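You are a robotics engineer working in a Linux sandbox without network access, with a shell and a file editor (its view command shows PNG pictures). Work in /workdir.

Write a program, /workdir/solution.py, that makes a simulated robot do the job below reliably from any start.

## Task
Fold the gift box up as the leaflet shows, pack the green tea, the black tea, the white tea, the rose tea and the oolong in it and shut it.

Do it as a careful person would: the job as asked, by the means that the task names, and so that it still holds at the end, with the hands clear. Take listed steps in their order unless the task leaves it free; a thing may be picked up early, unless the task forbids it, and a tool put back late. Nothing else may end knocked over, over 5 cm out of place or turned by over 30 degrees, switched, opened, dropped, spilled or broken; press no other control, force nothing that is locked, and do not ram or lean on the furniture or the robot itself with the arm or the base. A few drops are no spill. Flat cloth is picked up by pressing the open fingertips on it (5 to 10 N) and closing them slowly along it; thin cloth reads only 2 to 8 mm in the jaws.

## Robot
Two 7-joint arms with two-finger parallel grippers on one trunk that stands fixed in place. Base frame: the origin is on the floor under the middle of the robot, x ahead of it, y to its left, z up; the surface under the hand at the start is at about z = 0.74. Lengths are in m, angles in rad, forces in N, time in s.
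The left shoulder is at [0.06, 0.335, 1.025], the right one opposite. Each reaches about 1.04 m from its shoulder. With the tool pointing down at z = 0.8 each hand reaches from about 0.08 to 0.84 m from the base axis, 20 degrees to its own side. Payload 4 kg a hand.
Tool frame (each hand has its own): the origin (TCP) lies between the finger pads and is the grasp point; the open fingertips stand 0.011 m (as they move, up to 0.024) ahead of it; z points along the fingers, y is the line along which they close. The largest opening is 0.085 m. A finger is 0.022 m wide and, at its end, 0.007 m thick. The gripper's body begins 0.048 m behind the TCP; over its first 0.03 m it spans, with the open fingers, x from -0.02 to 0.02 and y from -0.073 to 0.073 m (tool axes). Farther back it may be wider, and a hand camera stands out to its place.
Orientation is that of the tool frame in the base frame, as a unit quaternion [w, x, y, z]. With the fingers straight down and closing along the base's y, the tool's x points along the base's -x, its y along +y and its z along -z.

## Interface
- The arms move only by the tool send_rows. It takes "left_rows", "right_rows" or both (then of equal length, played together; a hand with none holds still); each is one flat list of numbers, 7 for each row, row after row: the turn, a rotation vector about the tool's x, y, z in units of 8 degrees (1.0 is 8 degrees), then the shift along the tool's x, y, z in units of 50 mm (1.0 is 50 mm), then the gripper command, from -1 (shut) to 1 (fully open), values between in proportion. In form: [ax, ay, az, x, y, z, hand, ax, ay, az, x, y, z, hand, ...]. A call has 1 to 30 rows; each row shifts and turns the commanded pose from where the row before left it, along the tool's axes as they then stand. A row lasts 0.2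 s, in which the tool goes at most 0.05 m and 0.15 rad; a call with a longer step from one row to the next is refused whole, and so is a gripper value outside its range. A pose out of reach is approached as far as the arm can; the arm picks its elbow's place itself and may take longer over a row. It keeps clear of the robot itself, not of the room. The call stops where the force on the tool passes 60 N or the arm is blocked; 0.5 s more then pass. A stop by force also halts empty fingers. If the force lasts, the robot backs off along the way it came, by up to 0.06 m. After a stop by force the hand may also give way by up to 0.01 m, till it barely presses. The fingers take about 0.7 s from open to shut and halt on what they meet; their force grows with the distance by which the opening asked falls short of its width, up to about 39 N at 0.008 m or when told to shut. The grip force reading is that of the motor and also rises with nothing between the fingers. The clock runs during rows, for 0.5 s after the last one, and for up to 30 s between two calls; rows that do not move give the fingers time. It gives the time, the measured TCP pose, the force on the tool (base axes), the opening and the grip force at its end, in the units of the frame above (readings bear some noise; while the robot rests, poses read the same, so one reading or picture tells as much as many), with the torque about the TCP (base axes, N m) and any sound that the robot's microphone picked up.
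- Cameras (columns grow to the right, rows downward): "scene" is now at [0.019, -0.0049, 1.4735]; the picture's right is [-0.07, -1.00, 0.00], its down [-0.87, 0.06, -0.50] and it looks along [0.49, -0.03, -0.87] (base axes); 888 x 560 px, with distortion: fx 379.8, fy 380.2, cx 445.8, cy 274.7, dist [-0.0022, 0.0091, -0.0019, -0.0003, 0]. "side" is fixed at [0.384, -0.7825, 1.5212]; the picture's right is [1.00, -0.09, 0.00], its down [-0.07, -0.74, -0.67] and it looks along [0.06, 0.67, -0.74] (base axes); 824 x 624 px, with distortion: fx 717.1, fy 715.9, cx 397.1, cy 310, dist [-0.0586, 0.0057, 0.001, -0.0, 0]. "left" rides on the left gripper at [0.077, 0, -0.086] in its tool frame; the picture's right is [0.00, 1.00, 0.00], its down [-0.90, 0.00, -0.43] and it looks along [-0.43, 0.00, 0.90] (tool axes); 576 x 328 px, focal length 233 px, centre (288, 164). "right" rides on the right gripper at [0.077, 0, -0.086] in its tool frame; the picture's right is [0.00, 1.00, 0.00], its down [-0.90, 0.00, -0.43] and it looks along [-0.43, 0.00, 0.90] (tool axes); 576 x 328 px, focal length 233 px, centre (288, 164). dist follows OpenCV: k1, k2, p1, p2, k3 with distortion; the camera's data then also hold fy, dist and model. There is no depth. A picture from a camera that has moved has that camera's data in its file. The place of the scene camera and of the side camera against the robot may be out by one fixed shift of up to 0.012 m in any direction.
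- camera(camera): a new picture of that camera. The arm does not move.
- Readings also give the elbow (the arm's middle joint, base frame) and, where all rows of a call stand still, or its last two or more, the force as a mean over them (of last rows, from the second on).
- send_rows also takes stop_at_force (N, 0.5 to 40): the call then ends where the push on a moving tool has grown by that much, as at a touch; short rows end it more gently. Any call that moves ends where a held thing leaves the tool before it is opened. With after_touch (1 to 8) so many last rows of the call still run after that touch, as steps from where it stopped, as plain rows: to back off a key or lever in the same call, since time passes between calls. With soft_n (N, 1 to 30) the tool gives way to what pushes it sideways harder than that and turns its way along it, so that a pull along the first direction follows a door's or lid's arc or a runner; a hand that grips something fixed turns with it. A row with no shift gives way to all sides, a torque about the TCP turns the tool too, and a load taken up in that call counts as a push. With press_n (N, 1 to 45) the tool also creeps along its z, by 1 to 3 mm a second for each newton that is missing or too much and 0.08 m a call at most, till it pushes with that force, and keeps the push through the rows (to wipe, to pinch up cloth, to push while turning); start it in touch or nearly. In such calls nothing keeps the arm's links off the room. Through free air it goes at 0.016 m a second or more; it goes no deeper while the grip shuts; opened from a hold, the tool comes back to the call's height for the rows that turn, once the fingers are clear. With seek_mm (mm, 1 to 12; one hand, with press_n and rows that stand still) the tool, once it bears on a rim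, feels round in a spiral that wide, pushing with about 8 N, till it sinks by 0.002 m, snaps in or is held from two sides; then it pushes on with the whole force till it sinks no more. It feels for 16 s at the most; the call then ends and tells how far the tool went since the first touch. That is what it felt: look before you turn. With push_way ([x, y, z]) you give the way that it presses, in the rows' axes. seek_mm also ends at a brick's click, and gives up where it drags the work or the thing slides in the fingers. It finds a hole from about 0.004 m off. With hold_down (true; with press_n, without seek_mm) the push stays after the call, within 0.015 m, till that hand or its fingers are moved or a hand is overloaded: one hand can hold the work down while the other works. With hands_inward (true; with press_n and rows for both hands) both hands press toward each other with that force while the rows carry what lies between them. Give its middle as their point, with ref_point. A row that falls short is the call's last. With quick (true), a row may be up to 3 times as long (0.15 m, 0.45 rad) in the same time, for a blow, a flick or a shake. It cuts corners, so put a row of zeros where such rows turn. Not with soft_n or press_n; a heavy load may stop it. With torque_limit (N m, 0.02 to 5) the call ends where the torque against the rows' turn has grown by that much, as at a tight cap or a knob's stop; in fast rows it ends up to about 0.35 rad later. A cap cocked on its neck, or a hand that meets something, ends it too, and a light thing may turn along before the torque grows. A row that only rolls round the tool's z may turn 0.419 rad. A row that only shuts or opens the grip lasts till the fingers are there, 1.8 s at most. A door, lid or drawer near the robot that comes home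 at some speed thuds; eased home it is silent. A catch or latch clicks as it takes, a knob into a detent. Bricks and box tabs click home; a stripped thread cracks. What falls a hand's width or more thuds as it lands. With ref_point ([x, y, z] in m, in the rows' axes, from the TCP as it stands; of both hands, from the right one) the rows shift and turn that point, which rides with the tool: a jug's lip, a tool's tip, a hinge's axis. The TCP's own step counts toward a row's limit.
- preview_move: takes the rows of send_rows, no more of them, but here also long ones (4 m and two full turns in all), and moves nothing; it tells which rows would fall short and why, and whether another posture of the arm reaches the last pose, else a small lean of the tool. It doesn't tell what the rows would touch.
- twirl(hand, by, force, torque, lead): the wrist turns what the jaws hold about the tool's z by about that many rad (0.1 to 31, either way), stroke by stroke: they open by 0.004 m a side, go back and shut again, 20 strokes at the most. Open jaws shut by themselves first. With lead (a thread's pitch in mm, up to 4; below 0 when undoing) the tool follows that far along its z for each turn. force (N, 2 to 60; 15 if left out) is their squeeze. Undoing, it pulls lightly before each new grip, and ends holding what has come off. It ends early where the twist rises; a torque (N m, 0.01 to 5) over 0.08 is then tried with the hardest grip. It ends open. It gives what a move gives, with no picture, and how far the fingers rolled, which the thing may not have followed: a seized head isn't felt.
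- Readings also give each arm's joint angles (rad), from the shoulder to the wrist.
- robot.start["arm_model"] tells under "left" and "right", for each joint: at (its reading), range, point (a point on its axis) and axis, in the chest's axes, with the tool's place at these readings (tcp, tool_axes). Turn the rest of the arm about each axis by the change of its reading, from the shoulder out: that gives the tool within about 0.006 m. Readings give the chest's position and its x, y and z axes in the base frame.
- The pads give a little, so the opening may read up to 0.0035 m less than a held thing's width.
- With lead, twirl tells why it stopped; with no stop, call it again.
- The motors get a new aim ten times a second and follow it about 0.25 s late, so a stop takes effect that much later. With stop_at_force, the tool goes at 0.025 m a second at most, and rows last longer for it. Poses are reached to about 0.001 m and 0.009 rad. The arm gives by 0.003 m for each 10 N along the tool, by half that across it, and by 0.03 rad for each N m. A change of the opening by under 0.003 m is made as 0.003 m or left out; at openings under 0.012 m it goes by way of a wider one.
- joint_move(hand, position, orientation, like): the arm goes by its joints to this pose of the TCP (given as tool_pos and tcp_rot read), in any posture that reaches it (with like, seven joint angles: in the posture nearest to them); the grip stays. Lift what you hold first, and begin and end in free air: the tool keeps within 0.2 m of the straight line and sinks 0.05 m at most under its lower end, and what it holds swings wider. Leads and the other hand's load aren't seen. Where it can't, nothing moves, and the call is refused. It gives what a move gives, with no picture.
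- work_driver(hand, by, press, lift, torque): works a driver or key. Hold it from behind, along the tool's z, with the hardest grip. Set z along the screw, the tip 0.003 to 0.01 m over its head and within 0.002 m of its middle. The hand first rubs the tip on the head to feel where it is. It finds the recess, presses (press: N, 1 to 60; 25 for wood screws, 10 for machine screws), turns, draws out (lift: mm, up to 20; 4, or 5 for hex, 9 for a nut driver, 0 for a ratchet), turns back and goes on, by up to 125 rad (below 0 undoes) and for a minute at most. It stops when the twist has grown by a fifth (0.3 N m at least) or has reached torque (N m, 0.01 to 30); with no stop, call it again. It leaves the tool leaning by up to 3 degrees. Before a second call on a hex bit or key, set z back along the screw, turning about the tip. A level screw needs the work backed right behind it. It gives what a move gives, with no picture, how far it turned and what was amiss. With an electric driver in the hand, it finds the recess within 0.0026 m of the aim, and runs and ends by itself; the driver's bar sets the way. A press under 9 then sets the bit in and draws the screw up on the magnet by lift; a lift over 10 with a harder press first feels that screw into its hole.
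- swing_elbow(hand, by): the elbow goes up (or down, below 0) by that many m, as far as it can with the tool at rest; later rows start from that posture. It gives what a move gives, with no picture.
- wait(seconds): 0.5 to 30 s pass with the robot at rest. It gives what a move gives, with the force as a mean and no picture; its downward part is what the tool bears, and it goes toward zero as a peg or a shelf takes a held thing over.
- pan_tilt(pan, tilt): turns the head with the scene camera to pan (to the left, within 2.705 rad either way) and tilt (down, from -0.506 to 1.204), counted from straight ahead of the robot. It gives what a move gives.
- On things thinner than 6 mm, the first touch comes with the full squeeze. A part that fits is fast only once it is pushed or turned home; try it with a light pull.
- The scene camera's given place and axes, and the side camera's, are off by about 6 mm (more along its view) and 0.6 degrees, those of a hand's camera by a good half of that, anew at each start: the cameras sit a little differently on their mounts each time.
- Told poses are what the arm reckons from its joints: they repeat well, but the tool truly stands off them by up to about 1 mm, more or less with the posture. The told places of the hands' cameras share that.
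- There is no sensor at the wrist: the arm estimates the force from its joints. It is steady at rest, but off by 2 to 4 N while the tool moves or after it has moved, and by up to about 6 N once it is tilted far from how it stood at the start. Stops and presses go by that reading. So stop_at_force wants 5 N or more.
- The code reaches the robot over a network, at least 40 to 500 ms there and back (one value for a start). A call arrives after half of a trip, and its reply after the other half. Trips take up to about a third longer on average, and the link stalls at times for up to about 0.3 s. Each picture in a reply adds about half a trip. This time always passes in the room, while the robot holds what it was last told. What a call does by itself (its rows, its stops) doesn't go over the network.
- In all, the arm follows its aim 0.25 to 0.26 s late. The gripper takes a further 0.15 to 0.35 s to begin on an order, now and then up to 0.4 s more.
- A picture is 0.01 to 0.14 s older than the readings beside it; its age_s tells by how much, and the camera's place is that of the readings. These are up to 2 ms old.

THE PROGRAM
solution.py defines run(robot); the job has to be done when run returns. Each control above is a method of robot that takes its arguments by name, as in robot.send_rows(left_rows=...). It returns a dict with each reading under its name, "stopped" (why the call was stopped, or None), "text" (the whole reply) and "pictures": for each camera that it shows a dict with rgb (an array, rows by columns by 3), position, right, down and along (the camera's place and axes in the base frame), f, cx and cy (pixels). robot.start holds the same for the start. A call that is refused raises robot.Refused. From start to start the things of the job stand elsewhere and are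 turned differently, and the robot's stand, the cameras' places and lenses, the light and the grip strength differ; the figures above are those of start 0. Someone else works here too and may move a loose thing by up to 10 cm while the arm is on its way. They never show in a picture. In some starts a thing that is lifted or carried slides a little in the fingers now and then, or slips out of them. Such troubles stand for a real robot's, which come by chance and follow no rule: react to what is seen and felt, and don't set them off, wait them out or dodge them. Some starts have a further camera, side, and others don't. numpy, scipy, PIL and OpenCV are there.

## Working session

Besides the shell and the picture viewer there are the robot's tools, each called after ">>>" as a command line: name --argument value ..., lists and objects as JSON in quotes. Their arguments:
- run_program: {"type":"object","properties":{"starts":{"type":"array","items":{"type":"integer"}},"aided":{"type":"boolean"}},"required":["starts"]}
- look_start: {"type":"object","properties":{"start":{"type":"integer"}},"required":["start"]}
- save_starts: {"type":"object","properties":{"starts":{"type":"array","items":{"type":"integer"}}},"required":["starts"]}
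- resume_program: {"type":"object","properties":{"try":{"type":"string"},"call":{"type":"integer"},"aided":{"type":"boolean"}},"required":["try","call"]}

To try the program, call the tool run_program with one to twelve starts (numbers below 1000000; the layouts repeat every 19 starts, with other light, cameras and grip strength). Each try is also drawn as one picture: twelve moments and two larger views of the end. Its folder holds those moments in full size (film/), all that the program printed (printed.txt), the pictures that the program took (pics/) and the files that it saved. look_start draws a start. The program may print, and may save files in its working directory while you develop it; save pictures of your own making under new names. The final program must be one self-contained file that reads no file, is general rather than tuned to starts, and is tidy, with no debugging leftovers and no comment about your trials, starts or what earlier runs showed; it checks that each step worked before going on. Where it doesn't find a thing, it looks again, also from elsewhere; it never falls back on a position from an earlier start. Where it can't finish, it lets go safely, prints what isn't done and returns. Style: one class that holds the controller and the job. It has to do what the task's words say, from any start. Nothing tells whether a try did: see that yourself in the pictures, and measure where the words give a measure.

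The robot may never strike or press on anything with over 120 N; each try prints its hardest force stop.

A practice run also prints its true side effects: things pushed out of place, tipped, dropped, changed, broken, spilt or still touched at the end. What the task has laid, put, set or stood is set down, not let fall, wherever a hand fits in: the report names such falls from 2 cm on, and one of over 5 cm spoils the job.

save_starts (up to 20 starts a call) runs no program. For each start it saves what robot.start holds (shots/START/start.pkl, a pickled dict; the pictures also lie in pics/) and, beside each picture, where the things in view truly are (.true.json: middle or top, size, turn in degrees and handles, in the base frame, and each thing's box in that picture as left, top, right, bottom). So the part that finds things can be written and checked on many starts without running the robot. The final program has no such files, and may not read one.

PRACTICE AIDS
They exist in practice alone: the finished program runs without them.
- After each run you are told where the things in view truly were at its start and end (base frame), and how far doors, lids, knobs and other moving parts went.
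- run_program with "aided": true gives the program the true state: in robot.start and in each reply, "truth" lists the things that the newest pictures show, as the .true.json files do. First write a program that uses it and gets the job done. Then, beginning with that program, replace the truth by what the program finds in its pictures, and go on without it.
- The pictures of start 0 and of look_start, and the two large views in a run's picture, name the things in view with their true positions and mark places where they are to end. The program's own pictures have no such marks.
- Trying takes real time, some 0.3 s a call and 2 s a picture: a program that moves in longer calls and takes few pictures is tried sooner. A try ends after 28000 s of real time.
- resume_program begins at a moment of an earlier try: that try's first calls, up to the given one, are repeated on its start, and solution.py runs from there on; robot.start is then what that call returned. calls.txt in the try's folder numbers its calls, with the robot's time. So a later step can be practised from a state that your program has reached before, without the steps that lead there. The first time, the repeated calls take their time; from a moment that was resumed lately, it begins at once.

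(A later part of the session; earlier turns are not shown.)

>>> resume_program --try "044_start12" --call 117 --aided true

```text
start 12: the program ran to its end; ended at 212 s after 14 calls; force stops 0; side effects: none; picture: runs/045_start12/film.png
truly, at the start (base frame, m): gift box middle [0.471, -0.014, 0.741], turned -84.0 degrees; green tea middle [0.501, 0.21, 0.748], turned 168.0 degrees; gift box inside top [0.473, -0.014, 0.743], turned -84.0 degrees; black tea middle [0.411, 0.303, 0.748], turned -75.0 degrees; white tea middle [0.583, 0.335, 0.748], turned 116.0 degrees; rose tea middle [0.588, -0.208, 0.748], turned -134.0 degrees; oolong middle [0.475, -0.318, 0.748], turned -174.0 degrees; gift box right side middle [0.482, -0.126, 0.741], turned to 0.0 degrees (shut 90.0, open 0.0); gift box right back ear middle [0.584, -0.116, 0.741], turned to 0.0 degrees (shut 90.0, open 0.0); gift box right front ear middle [0.378, -0.137, 0.741], turned to -0.0 degrees (shut 90.0, open 0.0); gift box back wall middle [0.574, -0.004, 0.741], turned to -0.0 degrees (shut 90.0, open 0.0); gift box right lid wing middle [0.685, -0.097, 0.741], turned to 0.0 degrees (shut 90.0, open 0.0); gift box front wall middle [0.368, -0.024, 0.741], turned to -0.0 degrees (shut 90.0, open 0.0); gift box left side middle [0.46, 0.099, 0.741], turned to 0.0 degrees (shut 90.0, open 0.0); gift box wall top middle [0.344, -0.027, 0.741], turned to -0.0 degrees (shut 90.0, open 0.0); gift box lid middle [0.671, 0.006, 0.741], turned to 0.0 degrees (shut 90.0, open 0.0)
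truly, at the end (base frame, m): gift box middle [0.453, -0.011, 0.742], turned -82.0 degrees; green tea middle [0.501, 0.21, 0.748], turned 168.0 degrees; gift box inside top [0.455, -0.011, 0.743], turned -82.0 degrees; black tea middle [0.411, 0.303, 0.748], turned -75.0 degrees; white tea middle [0.583, 0.335, 0.748], turned 116.0 degrees; rose tea middle [0.588, -0.208, 0.748], turned -134.0 degrees; oolong middle [0.475, -0.318, 0.748], turned -174.0 degrees; gift box right side middle [0.466, -0.102, 0.763], turned to 89.2 degrees (shut 90.0, open 0.0); gift box left side middle [0.44, 0.08, 0.763], turned to 89.1 degrees (shut 90.0, open 0.0); gift box right back ear middle [0.539, -0.067, 0.763], turned to 92.0 degrees (shut 90.0, open 0.0); gift box left back ear middle [0.52, 0.067, 0.763], turned to 91.5 degrees (shut 90.0, open 0.0); gift box right front ear middle [0.384, -0.086, 0.763], turned to 89.5 degrees (shut 90.0, open 0.0); gift box left front ear middle [0.366, 0.042, 0.763], turned to 89.5 degrees (shut 90.0, open 0.0); gift box wall top middle [0.375, -0.022, 0.785], turned to 89.5 degrees (shut 90.0, open 0.0); gift box inner wall middle [0.379, -0.021, 0.763], turned to 89.6 degrees (shut 90.0, open 0.0); gift box front wall middle [0.372, -0.022, 0.763], turned to 89.3 degrees (shut 90.0, open 0.0)
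truly, parts that move: gift box right side turns from 90 (shut) to 0 (open) degrees: 0 at the start, 0 to 90.2 on the way, 89.2 at the end; gift box right back ear turns from 90 (shut) to 0 (open) degrees: 0 at the start, 0 to 92.3 on the way, 92 at the end; gift box right front ear turns from 90 (shut) to 0 (open) degrees: -0 at the start, -0 to 92.7 on the way, 89.5 at the end; gift box back wall turns from 90 (shut) to 0 (open) degrees: -0 at the start, -0.6 to 1.8 on the way, -0.1 at the end; gift box right lid wing turns from 90 (shut) to 0 (open) degrees: 0 at the start, 0 to 0 on the way, 0 at the end; gift box front wall turns from 90 (shut) to 0 (open) degrees: -0 at the start, -0 to 90.6 on the way, 89.3 at the end; gift box left side turns from 90 (shut) to 0 (open) degrees: 0 at the start, 0 to 90.2 on the way, 89.1 at the end; gift box wall top turns from 90 (shut) to 0 (open) degrees: -0 at the start, -0 to 97.9 on the way, 89.5 at the end
LOOK 1 [ 0.453 -0.011  0.74 ] box[0,0,2]-82 wt=77 iw=102 fw=90 rfe=90 ls=89 lbe=92 lfe=90 rs=89
above |l [-7.6,24.3,65.4] F[0.1,0.2,-0.3] w0 |r [-78.5,0.1,51.1] F[2.4,-0.4,0.3] w0 box[0,0,2]-82 wt=77 iw=102 fw=90 lfe=90 rfe=90 ls=89 lbe=92 rbe=92
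z 47 |r [-78.2,0.6,47.1] F[3.5,-0.6,2.9] w0 box[0,0,2]-82 wt=80 iw=99 fw=89 lfe=90 rfe=90 ls=89 lbe=92 rbe=92
['stopped', 'text', 'time_s', 'chest position', 'chest axes', 'head pan, tilt', 'truth', 'pictures']
  SOUND heard click, click
z 44 |r [-78.0,0.7,46.8] F[2.2,-1.5,7.6] w0 box[0,0,2]-82 wt=81 iw=98 fw=89 lfe=90 rfe=90 ls=89 lbe=92 rbe=92
time_s: 200.7
left_tool_pos: [0.4577, 0.0142, 0.8242]
left_tcp_rot: [0.257, 0.711, -0.614, -0.226]
left_force: [0.2, 0.1, -0.3]
left_ft_torque: [0.1, -0.19, -0.1]
left_grip_width: 0.0
left_grip_force: 28.3
left_joint angles: [0.374, 1.145, -0.208, 0.902, -0.215, 1.676, 0.951]
left_elbow: [0.4181, 0.1959, 1.1991]
right_tool_pos: [0.3756, -0.0211, 0.8112]
right_tcp_rot: [0.001, -0.072, 0.997, -0.001]
right_force: [2.4, -1.2, 7.6]
right_ft_torque: [-0.12, 0.2, 0.19]
right_grip_width: 0.0
right_grip_force: 30.6
right_joint angles: [0.068, 1.124, -1.335, 1.817, 1.175, 1.258, 1.517]
right_elbow: [0.437, -0.315, 1.212]
right joints allow a turn about the tool's z of: [6.283, -1.571]
chest position: [-0.0003, 0.0, 1.0249]
chest axes: [[1.0, 0.0, 0.0001], [0.0, 1.0, 0.0], [-0.0001, 0.0, 1.0]]
head pan, tilt: [-0.068, 1.014]
heard: click, click
z 41 |r [-77.7,0.8,46.7] F[1.9,-1.8,13.1] w0 box[0,0,2]-82 wt=82 iw=97 fw=90 lfe=90 rfe=90 ls=89 lbe=92 rs=89
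z 38 |r [-77.3,0.8,46.2] F[1.7,-3.4,19.2] w0 box[0,0,2]-82 wt=86 iw=93 fw=90 lfe=90 rfe=90 ls=89 lbe=92 rs=89
z 35 |r [-77.1,0.7,45.5] F[1.3,-4.1,23.7] w0 box[0,0,2]-82 wt=88 iw=91 fw=91 lfe=90 rfe=90 ls=89 lbe=92 rs=89
z 32 |r [-77.0,0.7,45.3] F[0.2,-5.4,30.5] w0 box[0,0,2]-82 wt=89 iw=90 fw=91 lfe=90 rfe=90 ls=89 lbe=92 rs=89
LOOK 11 [ 0.453 -0.011  0.74 ] box[0,0,2]-82 wt=90 iw=90 fw=89 ls=89 lfe=90 rfe=90 lbe=92 rbe=92
LOOK 14 [ 0.453 -0.011  0.74 ] box[0,0,2]-82 rs=89 ls=89 rbe=92 lbe=92 rfe=90 lfe=90 wt=90 iw=90 fw=89
```

```bash
cd /workdir; ls dev runs | head -120; cat dev/lib.py
```

```text
dev:
e1.py
e2.py
e3.py
e4.py
e5.py
e6.py
job.py
job2.py
job3.py
job4.py
job5.py
lib.py
mk.sh
mont.py
p.sh
r1.py
r2.py
r3.py
r4.py
r5.py
r6.py
r7.py
r8.py
r9.py
vis.py

runs:
002_start0
003_start0
004_start0
005_start0
006_start0
007_start0
008_start0
009_start0
010_start0
011_start0
012_start0
013_start0
014_start0
015_start0
016_start0
017_start0
018_start12
019_start12
020_start12
021_start12
022_start12
023_start12
024_start12
025_start12
026_start12
027_start12
028_start12
029_start12
030_start12
031_start12
032_start12
033_start12
034_start12
035_start12
036_start12
037_start12
038_start12
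039_start12
040_start12
041_start12
042_start12
043_start12
044_start12
045_start12
import numpy as np, cv2, pickle, json
from scipy.spatial.transform import Rotation as Rot
np.set_printoptions(precision=4,suppress=True,linewidth=200)
def q2R(q): return Rot.from_quat([q[1],q[2],q[3],q[0]]).as_matrix()
def R2q(R):
    x,y,z,w=Rot.from_matrix(R).as_quat(); return [float(w),float(x),float(y),float(z)]
def rv(v): return Rot.from_rotvec(v).as_matrix()
def unit(v): v=np.asarray(v,float); return v/np.linalg.norm(v)
def Rz(d): return rv([0,0,np.radians(d)])
def Rx(d): return rv([np.radians(d),0,0])
def Ry(d): return rv([0,np.radians(d),0])
def frame(z,x):
    z=unit(z); x=np.asarray(x,float); x=unit(x-z*(x@z)); return np.column_stack([x,np.cross(z,x),z])
DOWN=frame([0,0,-1],[-1,0,0])

def tipoff(w):
    return 0.0112+np.sqrt(0.0575**2-(w/2-0.0057)**2)-0.044
HANDS=('left','right')
class Count:
    def __init__(s,r): s._r=r; s.n=0; s.start=r.start; s.Refused=r.Refused
    def __getattr__(s,k):
        def f(**kw):
            s.n+=1; return getattr(s._r,k)(**kw)
        return f
class Bot:
    def __init__(s,robot):
        s.r=Count(robot); s.last=robot.start
        s.w={h:(0 if s.last[h+'_grip_width']<0.004 else s.last[h+'_grip_width']) for h in HANDS}
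        s.cmd={h:s.pose(h) for h in HANDS}
        s.O=np.zeros(3); s.B=np.eye(3)
    def setbox(s,x,y,yaw): s.O=np.array([x,y,0.74]); s.B=Rz(yaw+90)
    def truebox(s):
        t=[t for t in s.truth if t['name']=='gift box'][0]; s.setbox(*t['centre'][:2],t['yaw'])
    def T(s,p,R,w=0,n=1,off=(0,0,0),geo=None):
        """tip point p (mm, box frame), orientation R in box frame, opening w mm; off: tool-frame offset of the point from tip centre"""
        R=s.B@R; g=(w if geo is None else geo)/1000
        return (s.O+s.B@np.asarray(p,float)/1000-R@(np.array([0,0,tipoff(g)])+np.array(off)/1000),R,w/1000,n)
    def pose(s,h): return np.array(s.last[h+'_tool_pos']),q2R(s.last[h+'_tcp_rot'])
    def tip(s,h):
        p,R=s.pose(h); return s.B.T@(p+R[:,2]*tipoff(s.last[h+'_grip_width'])-s.O)*1000
    def rows(s,h,way,v,w):
        p,R=s.cmd[h]; g=s.w[h]; out=[]
        for wp in way:
            p1=p if wp[0] is None else np.asarray(wp[0],float); R1=R if wp[1] is None else wp[1]
            if len(wp)>2 and wp[2] is not None: g=wp[2]
            d=Rot.from_matrix(R.T@R1).as_rotvec()
            k=max(1,int(np.ceil(max(np.linalg.norm(p1-p)/v,np.linalg.norm(d)/w)-1e-6)),wp[3] if len(wp)>3 else 1)
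            st=(p1-p)/k
            for i in range(k):
                row=list(d/k/np.radians(8))+list(R.T@st/0.05)+[float(np.clip(g/0.085*2-1,-1,1))]; R=R@rv(d/k); p=p+st
                out.append((row,p,R,g))
        return out
    def go(s,left=None,right=None,v=0.045,w=0.14,**kw):
        import re
        rr={h:s.rows(h,way,v,w) for h,way in(('left',left),('right',right)) if way}
        n=max(len(x) for x in rr.values())
        for h in rr:
            row,p,R,g=rr[h][-1]; rr[h]+=[([0]*6+[row[6]],p,R,g)]*(n-len(rr[h]))
        for i in range(0,n,30):
            s.last=s.r.send_rows(**{h+'_rows':[float(a) for r in x[i:i+30] for a in r[0]] for h,x in rr.items()},**kw)
            extra=s.last['text'].split('time_s')[0].strip()
            if extra: print('  NOTE',extra[:300])
            why=s.last['stopped']
            if why:
                print('  STOP',why[:150])
                m=re.search(r'row (\d+)',why); k=i+int(m.group(1))-1 if m else i
                if 'measured one' in why:
                    old=dict(s.cmd)
                    for h in HANDS: s.cmd[h]=s.pose(h)
                    for h in rr: s.w[h]=rr[h][k][3]
                    if 'left the tool' in why and not getattr(s,'carry',0):
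                        return s.go(**{h:[r[1:] for r in rr[h][k:]] if h in rr else [old[h]] for h in HANDS},v=v,w=w,**kw)
                    break
                for h in rr:
                    pts=[s.cmd[h][0]]+[r[1] for r in rr[h][i:k+1]]; pm=s.pose(h)[0]; best=(pm,9)
                    for a,b in zip(pts[:-1],pts[1:]):
                        t=np.clip((pm-a)@(b-a)/max((b-a)@(b-a),1e-12),0,1); q=a+t*(b-a); e=np.linalg.norm(q-pm)
                        if e<best[1]: best=(q,e)
                    s.cmd[h]=(best[0],rr[h][k][2]); s.w[h]=rr[h][k][3]
                break
            for h in rr:
                _,p,R,g=rr[h][min(i+30,n)-1]; s.cmd[h]=(p,R); s.w[h]=g
        for k in s.last:
            if 'sound' in k or 'heard' in k: print('  SOUND',k,s.last[k])
        return s.last
    def pic(s,c):
        r=s.r.camera(camera=c); s.truth=r.get('truth'); s.truth=s.truth['things'] if isinstance(s.truth,dict) else s.truth; return r['pictures'][c]
    def ang(s,tr=None):
        tr=tr or s.last.get('truth') or []
        tr=tr['things'] if isinstance(tr,dict) else tr
        o=[]
        for t in tr:
            if 'now' in t and abs(t['now'])>0.4: o.append(''.join(w[0] for w in t['name'].split()[2:])+f"={t['now']:.0f}")
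            if t['name']=='gift box': o.append('box'+str(np.round(s.B.T@(t['centre']-s.O)*1000).astype(int).tolist()).replace(' ','')+f"{t['yaw']:.0f}")
        return ' '.join(o)
    def show(s,tag='',hands=HANDS):
        l=s.last
        print(tag,*[f"|{h[0]} {np.round(s.tip(h),1).tolist()} F{np.round(s.B.T@l[h+'_force'],1).tolist()} w{l[h+'_grip_width']*1000:.0f}".replace(', ',',') for h in hands],s.ang())

def cs(a): return np.cos(np.radians(a)),np.sin(np.radians(a))
class Fold:
    """hinge point H (u,v), outward direction az (deg, box frame), width r; cam=+1/-1 picks the side of the camera"""
    def __init__(s,b,hand,H,az,r,cam=1):
        s.b,s.h,s.H,s.az,s.r,s.cam=b,hand,np.array([*H,0.]),az,r,cam
        s.n=Rz(az)@[1,0,0]; s.t=np.cross([0,0,1],s.n)
    def R(s,lean):
        c,n=cs(lean); return frame(-c*np.array([0,0,1])-n*s.n,s.cam*s.t)
    def pad(s,d,z,lean,W,n=1):
        R=s.R(lean); sg=np.sign(R[:,1]@s.n)
        return s.b.T(s.H+d*s.n+[0,0,z],R,W,n,off=(0,sg*W/2,0))
    def tip(s,d,z,lean,n=1): return s.b.T(s.H+d*s.n+[0,0,z],s.R(lean),0,n)
    def edge(s,a,r,lean,W):
        c,n=cs(a); return s.pad(r*c+1.5*n,1.2+r*n-1.5*c,lean,W)
    def push(s,a,r,lean,n=1):
        c,m=cs(a); l=np.radians(lean)
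        hw=5*np.sin(np.radians(a)+l) ; o=1.4+max(hw,0)
        return s.tip(r*c+o*m,1.4+r*m-o*c,lean,n)
    def go(s,way,**kw):
        r=s.b.go(**{s.h:way},**kw)
        return r
    def sh(s,tag): s.b.show(tag,(s.h,))
    def F(s): return s.b.B.T@s.b.last[s.h+'_force']
    def lift(s,W=60,N=20,top=65):
        s.go([s.pad(s.r+6,30,5,W),s.pad(s.r+6,5,5,W,2),s.pad(s.r+6,-0.3,5,W,2)]); f0=s.F()@s.n
        pre=N/2.0
        for i in range(4):
            s.go([s.pad(s.r-pre,-0.3,5,W,3 if i==0 else 1)]); f=s.F()@s.n-f0; s.sh(f'push {pre:.1f}')
            if f>N*0.9: break
            pre+=min(6,(N-f)/max(f/pre,1))
        s.go([s.edge(a,s.r-pre*min(1,1-(a-25)/80),5+a*0.3,W) for a in range(10,top+1,11)]); s.sh('lift')
        s.go([s.edge(50,s.r+12,25,W),s.edge(40,s.r+22,30,W)]); s.sh('released')
    def under(s):
        s.go([s.tip(s.r+30,45,30),s.tip(s.r+12,4,30,2),s.tip(s.r+2,4,30),s.push(45,s.r*0.72,30)]); s.sh('under')
```

```bash
cd /workdir; cat dev/job2.py dev/job3.py dev/job5.py dev/r9.py; cat dev/mk.sh; tail -20 runs/045*/calls.txt
```

```text
def other(h): return 'left' if h=='right' else 'right'
SG={'left':1,'right':-1}
def lean(az,deg,cam):
    ax=Rz(az)@[0,1,0]; return rv(ax*np.radians(deg))@Rz(cam-180)@DOWN
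class Job(Bot):
    def look(s,cam='side',box=True):
        s.pic(cam)
        if box: s.truebox()
        print('LOOK',s.r.n,s.O.round(4),s.ang(s.truth))
    def ready(s,hands=HANDS):
        s.go(**{h:[(np.array([*s.cmd[h][0][:2],max(s.cmd[h][0][2],0.86)]),None),s.T([0,SG[h]*220,130],DOWN,0)] for h in hands})
    def turn(s,cam0,cam1,p):
        k=int(abs(cam1-cam0)/80)+1
        return [s.T(p,lean(0,0,cam0+(cam1-cam0)*(i+1)/k),0) for i in range(k)]
    def force(s,h): return s.B.T@np.array(s.last[h+'_force'])
    def press(s,h,u,v,R,N=30,side=(0,0),z=2.8):
        s.go(**{h:[s.T([u,v,70],R),s.T([u,v,z+5],R),s.T([u,v,z+5],R)]}); f0=s.force(h)
        p=np.array([u,v,z-N/2.4+1.5]); want=np.array([-side[0],-side[1],N])
        for i in range(4):
            s.go(**{h:[s.T(p,R,n=3 if i==0 else 1)]}); e=s.force(h)-f0-want
            if np.abs(e).max()<3: break
            p=p+e/[1.5,1.5,2.3]
        s.show(f'press {p.round(1)} n={i+1}',(h,))
    def liftup(s,f,N,W=60,top=56):
        r=f.r
        f.go([f.pad(r+6,60,5,W),f.pad(r+6,5,5,W,2),f.pad(r+6,-3,5,W,2)]); f0=f.F()@f.n
        pre=N/1.6
        for i in range(4):
            f.go([f.pad(r-pre,-3,5,W,3 if i==0 else 1)]); F=f.F()@f.n-f0
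            if F>N*0.9: break
            pre+=min(6,(N-F)/max(F/pre,1))
        f.sh(f'push {pre:.1f} n={i+1}')
        f.go([f.edge(a,r-pre*min(1,1-(a-25)/80),5+a*0.3,W) for a in np.linspace(10,top+9,6)]); f.sh('lift')
        f.go([f.edge(50,r+10,25,W),f.pad(r+10,15,25,W),f.pad(r+6,4,25,30,2),f.pad(r-6,4,25,30,2),f.pad(r*0.65,r*0.3,25,30,2)]); f.sh('under')
    def arc(s,f,a,rho,lean=25,W=30,n=1):
        c,m=cs(a); return f.pad(rho*c+1.4*m,1.4+rho*m-1.4*c,lean,W,n)
    def side(s,h):
        g=SG[h]; f=Fold(s,h,(0,g*91.5),g*90,43,cam=g)
        s.liftup(f,17)
        f.go([s.arc(f,x,31) for x in (45,60,75,90,105,120,132,110,80,55)]+[f.pad(38,36,28,30),f.tip(40,40,30,4)]); f.sh('half')
        f.go([f.push(x,33,30) for x in (60,80,100,120,135,150)]+[f.push(163,33,30,3)]); f.sh('over')
        f.go([f.push(163,33,30,20)]); f.sh('held')
        f.go([f.push(x,33,30) for x in (145,125,100,80,65)]+[f.tip(30,65,10)]); f.sh('side rest')
    def ear(s,h,e):
        g=SG[h]
        def P(u,v,z,n=1): return s.T([e*(78.3+u),g*v,z],DOWN,0,n)
        s.go(**{h:[P(28,150,60),P(28,150,22),P(33,100,22),P(28,83,22),P(19,75,22),P(8,71,22),P(-10,71,22)]},v=0.02); s.show('swept',(h,))
        s.go(**{h:[P(14,71,22),P(33,83,22),P(33,83,60)]}); s.show('ear rest',(h,))
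    def nudge(s,h):
        g=SG[h]; R=Rx(-15*g)@DOWN
        s.go(**{h:[s.T([0,g*120,62],R),s.T([0,g*120,30],R),s.T([0,g*95,30],R,n=3)]}); s.show('nudge',(h,))
        s.go(**{h:[s.T([0,g*120,30],R),s.T([0,g*120,62],R)]}); s.show('nudged',(h,))
    def stage1(s):
        s.ready(); s.look()
        s.press('left',0,5,Rx(-28)@DOWN,30,(0,-5)); s.side('right'); s.ready(); s.look()
        s.press('right',0,-5,Rx(28)@DOWN,30,(0,5)); s.side('left'); s.ear('left',-1); s.ear('left',1); s.nudge('left'); s.ready(); s.look()
        s.press('left',0,5,Rx(-28)@DOWN,15); s.ear('right',-1); s.ear('right',1); s.nudge('right'); s.ready(); s.look()

    def front(s):
        j=s
        j.go(left=j.turn(180,360,[40,160,130]),right=j.turn(180,90,[-150,-120,130]))
        j.press('left',42,10,lean(30,25,360),30,(-5,0))
        f=Fold(j,'right',(-124.5,0),180,46.5,cam=-1)
        f.go([f.pad(f.r+6,60,5,85)]); j.look('right')
        r=f.r; W=85
        f.go([f.pad(r+6,60,5,W),f.pad(r+6,5,5,W,2),f.pad(r+6,-2,5,W,2)]); f0=f.F()@f.n
        pre=9
        f.go([f.pad(r-pre,-2,5,W,3)]); f.sh('push')
        f.go([f.edge(a,r-pre*min(1,1-(a-25)/80),5+a*0.3,W) for a in np.linspace(10,65,6)]); f.sh('lift'); j.look('right')
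        f.go([f.edge(50,r+10,25,W),f.pad(r+10,15,15,W),f.pad(r+6,4,10,36,2),f.pad(r-5,4,10,36,2)]+[f.pad(45*cs(a)[0]-2,45*cs(a)[1]-13,5,36,2) for a in (40,55,70,85)]+[j.arc(f,a,32,5,36,2) for a in (100,120,140,158)]); f.sh('creased')
        j.last=j.r.wait(seconds=4)
        f.go([j.arc(f,a,32,5,36) for a in (120,90,70)]+[f.pad(22,20,5,85,3)]); f.sh('rest'); j.look('right')

    def roll(j):
        f=Fold(j,'right',(-81.5,0),180,47,cam=-1); W=85
        f.go([f.pad(58,0,5,W,2),f.pad(50,0,5,W,2),f.pad(38,0,5,W,3)]); f.sh('push')
        f.go([j.arc(f,a,rho,5+a*0.35,W,2) for a,rho in ((12,38),(25,38),(40,38),(55,37),(70,36),(87,36))]); f.sh('up')
        def O(u,z,ln,W,n=2):   # outer finger's pad edge at (u,z)
            R=f.R(ln); sg=np.sign(R[:,1]@f.n)
            f.go([j.T([u,0,z],R,W,n,off=(0,sg*W/2,0))]); f.sh(f'O {u,z,ln,W}')
        O(-83.5,36,35,42,6); O(-83,36,25,40); O(-83,35,15,38); j.look('right')
        O(-83,28,6,33.5); O(-83,24.5,2,29); O(-83,21,0,23.5,3); O(-83,19.5,0,17,3); j.look('right'); O(-83,19,0,13,3); O(-81,19,0,5,4)
        j.look('right')
        R=f.R(0); f.go([j.T([-78,0,6],R,5,3)]); f.sh('down')
        f.go([j.T([-78,0,18],R,5,2),j.T([-78,0,18],R,24,5),j.T([-78,0,70],R,24)]); f.sh('open')
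        j.look('right'); j.look('side')
class Job3(Job):
    def ear(s,h,e,Wp=14,hold=12):
        g=SG[h]
        def P(u,v,z,W=40,n=1): return s.T([e*(78.3+u),g*(v+W/2),z],DOWN,W,n)
        s.go(**{h:[P(36,145,60),P(36,145,22),P(37,120,22),P(38,100,9),P(36,75,9),P(28,66,9),P(-22,66,12)]},v=0.02); s.show('swept',(h,))
        s.go(**{h:[P(-22,92-W,14,W,2) for W in (30,20,Wp)]+[P(-22,92-Wp,14,Wp,hold)]}); s.show('pinched',(h,))
        s.go(**{h:[P(-22,66,14,40,3),P(5,66,20,40),P(22,66,22,40),P(22,66,60,40)]},v=0.02); s.show('ear rest',(h,))
    def stage1(s):
        s.ready(); s.look()
        s.press('left',0,5,Rx(-28)@DOWN,30,(0,-5)); s.side('right'); s.ready(); s.look()
        s.press('right',0,-5,Rx(28)@DOWN,30,(0,5)); s.side('left'); s.ear('left',-1); s.ear('left',1); s.nudge('left'); s.ready(); s.look()
        s.press('left',0,5,Rx(-28)@DOWN,20); s.ear('right',-1); s.ear('right',1); s.nudge('right'); s.ready(); s.look()
    def front(j):
        j.go(left=j.turn(180,360,[40,160,130]),right=j.turn(180,90,[-150,-120,130])); j.look()
        j.press('left',42,10,lean(30,25,360),30,(-5,0))
        f=Fold(j,'right',(-124.5,0),180,46.5,cam=-1); r=f.r; W=85
        f.go([f.pad(r+6,60,5,W),f.pad(r+6,5,5,W,2),f.pad(r+6,-2,5,W,2)]); f0=f.F()@f.n
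        pre=9
        f.go([f.pad(r-pre,-2,5,W,3)]); f.sh('push')
        for a in (10,20,30,40,50):
            f.go([f.edge(a,r-pre,min(5,10-a*0.25),W)]); f.sh(f'lift {a}')
        for d,z,ln in ((15,26,0),(5,25,3),(-5,24,8),(-12,23,10)):
            f.go([f.pad(d,z,ln,W,2)]); f.sh(f'push {d}')
        f.go([f.pad(10,24,5,W),f.pad(40,24,5,W),f.pad(45,10,10,W)]); j.look('right')
def run(robot):
    j=Job3(robot); j.look(); j.stage1(); j.front()
def chain(*links):
    """point (u,z) at the end of links (angle,length) from hinge A, and the outer normal there"""
    p=np.array([-81.5,1.4]); th=0
    for a,l in links:
        th+=a; c,n=cs(th); p=p+l*np.array([-c,n])
    return p,np.array([-n,-c])
class Job5(Job3):
    def ball(j,c,R,n=1):
        return j.T(np.array(c,float)+6*R[:,2],R,0,n)
    def on(j,A,B,C,rho,v,R,N=0,n=1):
        p,nn=chain((A,43),(B,6.7),(C,rho)); c=p+nn*(7.4-N/1.8)
        return j.ball([c[0],v,c[1]],R,n)
    def crease(j,top=100):
        RH=lean(0,35,270); RF=lean(180,38,90)
        j.go(left=j.turn(360,270,[40,160,130]))
        j.press('left',15,0,RH,38,(-5,0))
        f=Fold(j,'right',(-124.5,0),180,46.5,cam=-1); r=f.r; W=85
        f.go([f.pad(r+6,60,5,W),f.pad(r+6,5,5,W,2),f.pad(r+6,-2,5,W,2)]); f0=f.F()@f.n
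        pre=9
        f.go([f.pad(r-pre,-2,5,W,3)]); f.sh('push')
        f.go([f.edge(a,r-pre,min(5,10-a*0.25),W) for a in (10,20,30,40,50,55)]); f.sh('lifted')
        f.go([f.pad(r+5,22,10,W),f.pad(r+18,30,30,W),f.tip(r+22,30,38,4)]); j.look('right')
        j.go(left=[j.T([15,0,30],RH)]); j.press('left',-102,0,RH,30); j.look('right')
        f.go([j.ball([-185,0,9],RF),j.ball([-165,0,9],RF,2)]); f.sh('under')
        for B in (25,45,65,85,top):
            f.go([j.on(0,B,15,33-(B-25)*0.1,0,RF,7,2)]); f.sh(f'B {B}')
        f.go([j.on(0,B,15,33-(B-25)*0.1,0,RF,0) for B in (80,60,35)]); j.look('right')
        j.go(left=[j.T([-102,0,30],RH),j.T([-60,0,70],RH)]); j.press('left',15,0,RH,30,(-3,0)); j.look('right')
    def roll(j):
        RF=lean(180,38,90); RK=lean(0,40,270); RH=lean(0,35,270); vF=-20
        f=Fold(j,'right',(-81.5,vF),180,47,cam=-1); W=85
        f.go([f.pad(75,15,33,W,4),f.pad(62,1,33,W,2),f.pad(50,1,33,W,2)]); f.sh('near')
        f.go([f.pad(40,1,33,W,2)]); f.sh('push')
        for a,rho in ((12,39),(25,38),(40,37),(55,36),(70,36),(87,36)):
            f.go([j.arc(f,a,rho,33+a*0.12,W,2)]); f.sh(f'up {a}')
        def O(u,z,ln,W,n=2):   # outer finger's pad edge at (u,z)
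            R=f.R(ln); sg=np.sign(R[:,1]@f.n)
            f.go([j.T([u,vF,z],R,W,n,off=(0,sg*W/2,0))]); f.sh(f'O {u,z,ln,W} g{j.last["right_grip_force"]:.0f}')
        O(-82,36,45,40,6); O(-82,36,35,37); O(-82,36,25,36); O(-82,35,14,35)
        vK=25
        j.go(left=[j.T([15,vK,65],RK),j.on(87,88,15,28,vK,RK,-25),j.on(87,88,15,28,vK,RK,8,3)]); j.show('landed')
        O(-82.5,35,5,55,3)
        for C,N in ((30,6),(45,7),(58,8)):
            j.go(left=[j.on(90,92,C,28,vK,RK,N,2)]); j.show(f'C {C} {N}')
        O(-90,35,0,55); O(-90,4.5,0,55,4); j.show('low'); j.look('right')
        O(-84,4.5,0,36); O(-83,4.5,0,28); O(-83,5,0,24); j.show('grip')
        j.go(left=[j.ball([-30,vK,35],RK,2),j.ball([-10,vK,70],RK)]); j.show('K off')
        for a in ((-83,6,0,20),(-83,7,0,16),(-83,7,0,12),(-83,7,0,9),(-83,7,0,5)): O(*a)
        j.look('right')
        O(-83,2,0,5); O(-88,6,0,24,4); O(-88,60,0,24); j.look('right')
def run(robot):
    j=Job5(robot); j.look(); j.crease(); j.roll()
def run(robot):
    j=Job5(robot); j.look()
    j.go(right=j.turn(90,180,[-78,0,70]))
    j.go(right=[j.T([-78,0,52],DOWN)]); j.show('above')
    for z in (47,44,41,38,35,32):
        j.go(right=[j.T([-78,0,z],DOWN,0,2)]); j.show(f'z {z}',('right',)); print([k for k in j.last if 'left' not in k and 'right' not in k]) if z==47 else 0
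        if 'click' in j.last['text']: print(j.last['text'])
    j.go(right=[j.T([-78,0,70],DOWN)]); j.look('right'); j.go(left=j.turn(270,180,[0,220,130])); j.ready(); j.look()
#!/bin/bash
cd /workdir/dev; cat lib.py "$@" > ../solution.py; python3 -m py_compile ../solution.py
112 190.2 s send_rows
113 191.7 s send_rows
114 191.7 s camera
115 192.7 s send_rows
116 194.1 s send_rows
117 195.0 s send_rows
118 195.1 s camera
119 198.1 s send_rows
120 198.8 s send_rows
121 199.8 s send_rows
122 200.7 s send_rows
123 201.7 s send_rows
124 202.6 s send_rows
125 203.6 s send_rows
126 204.5 s send_rows
127 205.3 s send_rows
128 205.3 s camera
129 208.8 s send_rows
130 211.5 s send_rows
131 211.6 s camera
```

```bash
cd /workdir; ls runs/045*/ runs/045*/pics runs/045*/film; cat runs/045*/printed.txt | tail -30; cat dev/vis.py dev/mont.py dev/p.sh; ls start0 start0/pics shots/12 shots/12/pics
```

```text
runs/045_start12/:
calls.txt
film
film.png
pics
printed.txt
solution.py

runs/045_start12/film:
00_117s.png
01_126s.png
02_133s.png
03_141s.png
04_149s.png
05_157s.png
06_165s.png
07_174s.png
08_184s.png
09_194s.png
10_205s.png
11_212s.png

runs/045_start12/pics:
147_side.json
147_side.png
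158_right.json
158_right.png
161_side.json
161_side.png
  SOUND heard click, click
z 44 |r [-78.0,0.7,46.8] F[2.2,-1.5,7.6] w0 box[0,0,2]-82 wt=81 iw=98 fw=89 lfe=90 rfe=90 ls=89 lbe=92 rbe=92
time_s: 200.7
left_tool_pos: [0.4577, 0.0142, 0.8242]
left_tcp_rot: [0.257, 0.711, -0.614, -0.226]
left_force: [0.2, 0.1, -0.3]
left_ft_torque: [0.1, -0.19, -0.1]
left_grip_width: 0.0
left_grip_force: 28.3
left_joint angles: [0.374, 1.145, -0.208, 0.902, -0.215, 1.676, 0.951]
left_elbow: [0.4181, 0.1959, 1.1991]
right_tool_pos: [0.3756, -0.0211, 0.8112]
right_tcp_rot: [0.001, -0.072, 0.997, -0.001]
right_force: [2.4, -1.2, 7.6]
right_ft_torque: [-0.12, 0.2, 0.19]
right_grip_width: 0.0
right_grip_force: 30.6
right_joint angles: [0.068, 1.124, -1.335, 1.817, 1.175, 1.258, 1.517]
right_elbow: [0.437, -0.315, 1.212]
right joints allow a turn about the tool's z of: [6.283, -1.571]
chest position: [-0.0003, 0.0, 1.0249]
chest axes: [[1.0, 0.0, 0.0001], [0.0, 1.0, 0.0], [-0.0001, 0.0, 1.0]]
head pan, tilt: [-0.068, 1.014]
heard: click, click
z 41 |r [-77.7,0.8,46.7] F[1.9,-1.8,13.1] w0 box[0,0,2]-82 wt=82 iw=97 fw=90 lfe=90 rfe=90 ls=89 lbe=92 rs=89
z 38 |r [-77.3,0.8,46.2] F[1.7,-3.4,19.2] w0 box[0,0,2]-82 wt=86 iw=93 fw=90 lfe=90 rfe=90 ls=89 lbe=92 rs=89
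z 35 |r [-77.1,0.7,45.5] F[1.3,-4.1,23.7] w0 box[0,0,2]-82 wt=88 iw=91 fw=91 lfe=90 rfe=90 ls=89 lbe=92 rs=89
z 32 |r [-77.0,0.7,45.3] F[0.2,-5.4,30.5] w0 box[0,0,2]-82 wt=89 iw=90 fw=91 lfe=90 rfe=90 ls=89 lbe=92 rs=89
LOOK 11 [ 0.453 -0.011  0.74 ] box[0,0,2]-82 wt=90 iw=90 fw=89 ls=89 lfe=90 rfe=90 lbe=92 rbe=92
LOOK 14 [ 0.453 -0.011  0.74 ] box[0,0,2]-82 rs=89 ls=89 rbe=92 lbe=92 rfe=90 lfe=90 wt=90 iw=90 fw=89
import numpy as np, cv2, json
def load(p):
    c=json.load(open(p.replace('.png','.json'))); c['rgb']=cv2.imread(p)[:,:,::-1].copy(); return c
def project(c,P):
    P=np.asarray(P,float); d=P-np.array(c['position']); z=d@np.array(c['along']); x=d@np.array(c['right'])/z; y=d@np.array(c['down'])/z
    if 'dist' in c:
        k1,k2,p1,p2,k3=c['dist']; r=x*x+y*y; g=1+k1*r+k2*r*r+k3*r**3
        x,y=x*g+2*p1*x*y+p2*(r+2*x*x),y*g+p1*(r+2*y*y)+2*p2*x*y
    return np.stack([c['f']*x+c['cx'],c.get('fy',c['f'])*y+c['cy']],-1)
def rect(c,cen,a,z,u0=-0.19,u1=0.33,v0=-0.15,v1=0.15,s=3500):
    u=np.arange(u0,u1,1/s); v=np.arange(v1,v0,-1/s); U,V=np.meshgrid(u,v)
    P=np.stack([cen[0]+U*np.cos(a)-V*np.sin(a),cen[1]+U*np.sin(a)+V*np.cos(a),U*0+z],-1)
    m=project(c,P).astype(np.float32)
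    return cv2.remap(c['rgb'],m[...,0],m[...,1],cv2.INTER_CUBIC)
import sys,cv2,numpy as np
out=sys.argv[1]; cols=int(sys.argv[2]); ims=[]
for a in sys.argv[3:]:
    p=a.split(':'); im=cv2.imread(p[0])
    if len(p)>1:
        x0,y0,x1,y1=map(int,p[1].split(',')); im=im[y0:y1,x0:x1]
    W=1500//cols; im=cv2.resize(im,(W,int(im.shape[0]*W/im.shape[1])),interpolation=cv2.INTER_CUBIC)
    cv2.putText(im,p[0].split('/')[-1],(4,14),0,0.5,(0,255,255),1); ims.append(im)
rows=[]
for i in range(0,len(ims),cols):
    r=ims[i:i+cols]; H=max(x.shape[0] for x in r); R=np.zeros((H,W*cols,3),np.uint8)
    for k,x in enumerate(r): R[:x.shape[0],k*W:(k+1)*W]=x
    rows.append(R)
cv2.imwrite(out,np.vstack(rows))
#!/bin/bash
cat $(ls -d /workdir/runs/* | tail -1)/printed.txt | sed -E 's/ (lbe|rbe)=[0-9]+//g' | sed -n "${1:-1,200}p"
shots/12:
pics
start.pkl

shots/12/pics:
000_left.json
000_left.png
000_left.true.json
000_right.json
000_right.png
000_right.true.json
000_scene.json
000_scene.png
000_scene.true.json
000_side.json
000_side.png
000_side.true.json

start0:
pics

start0/pics:
000_left.json
000_left.png
000_right.json
000_right.png
000_scene.json
000_scene.png
000_side.json
000_side.png
```

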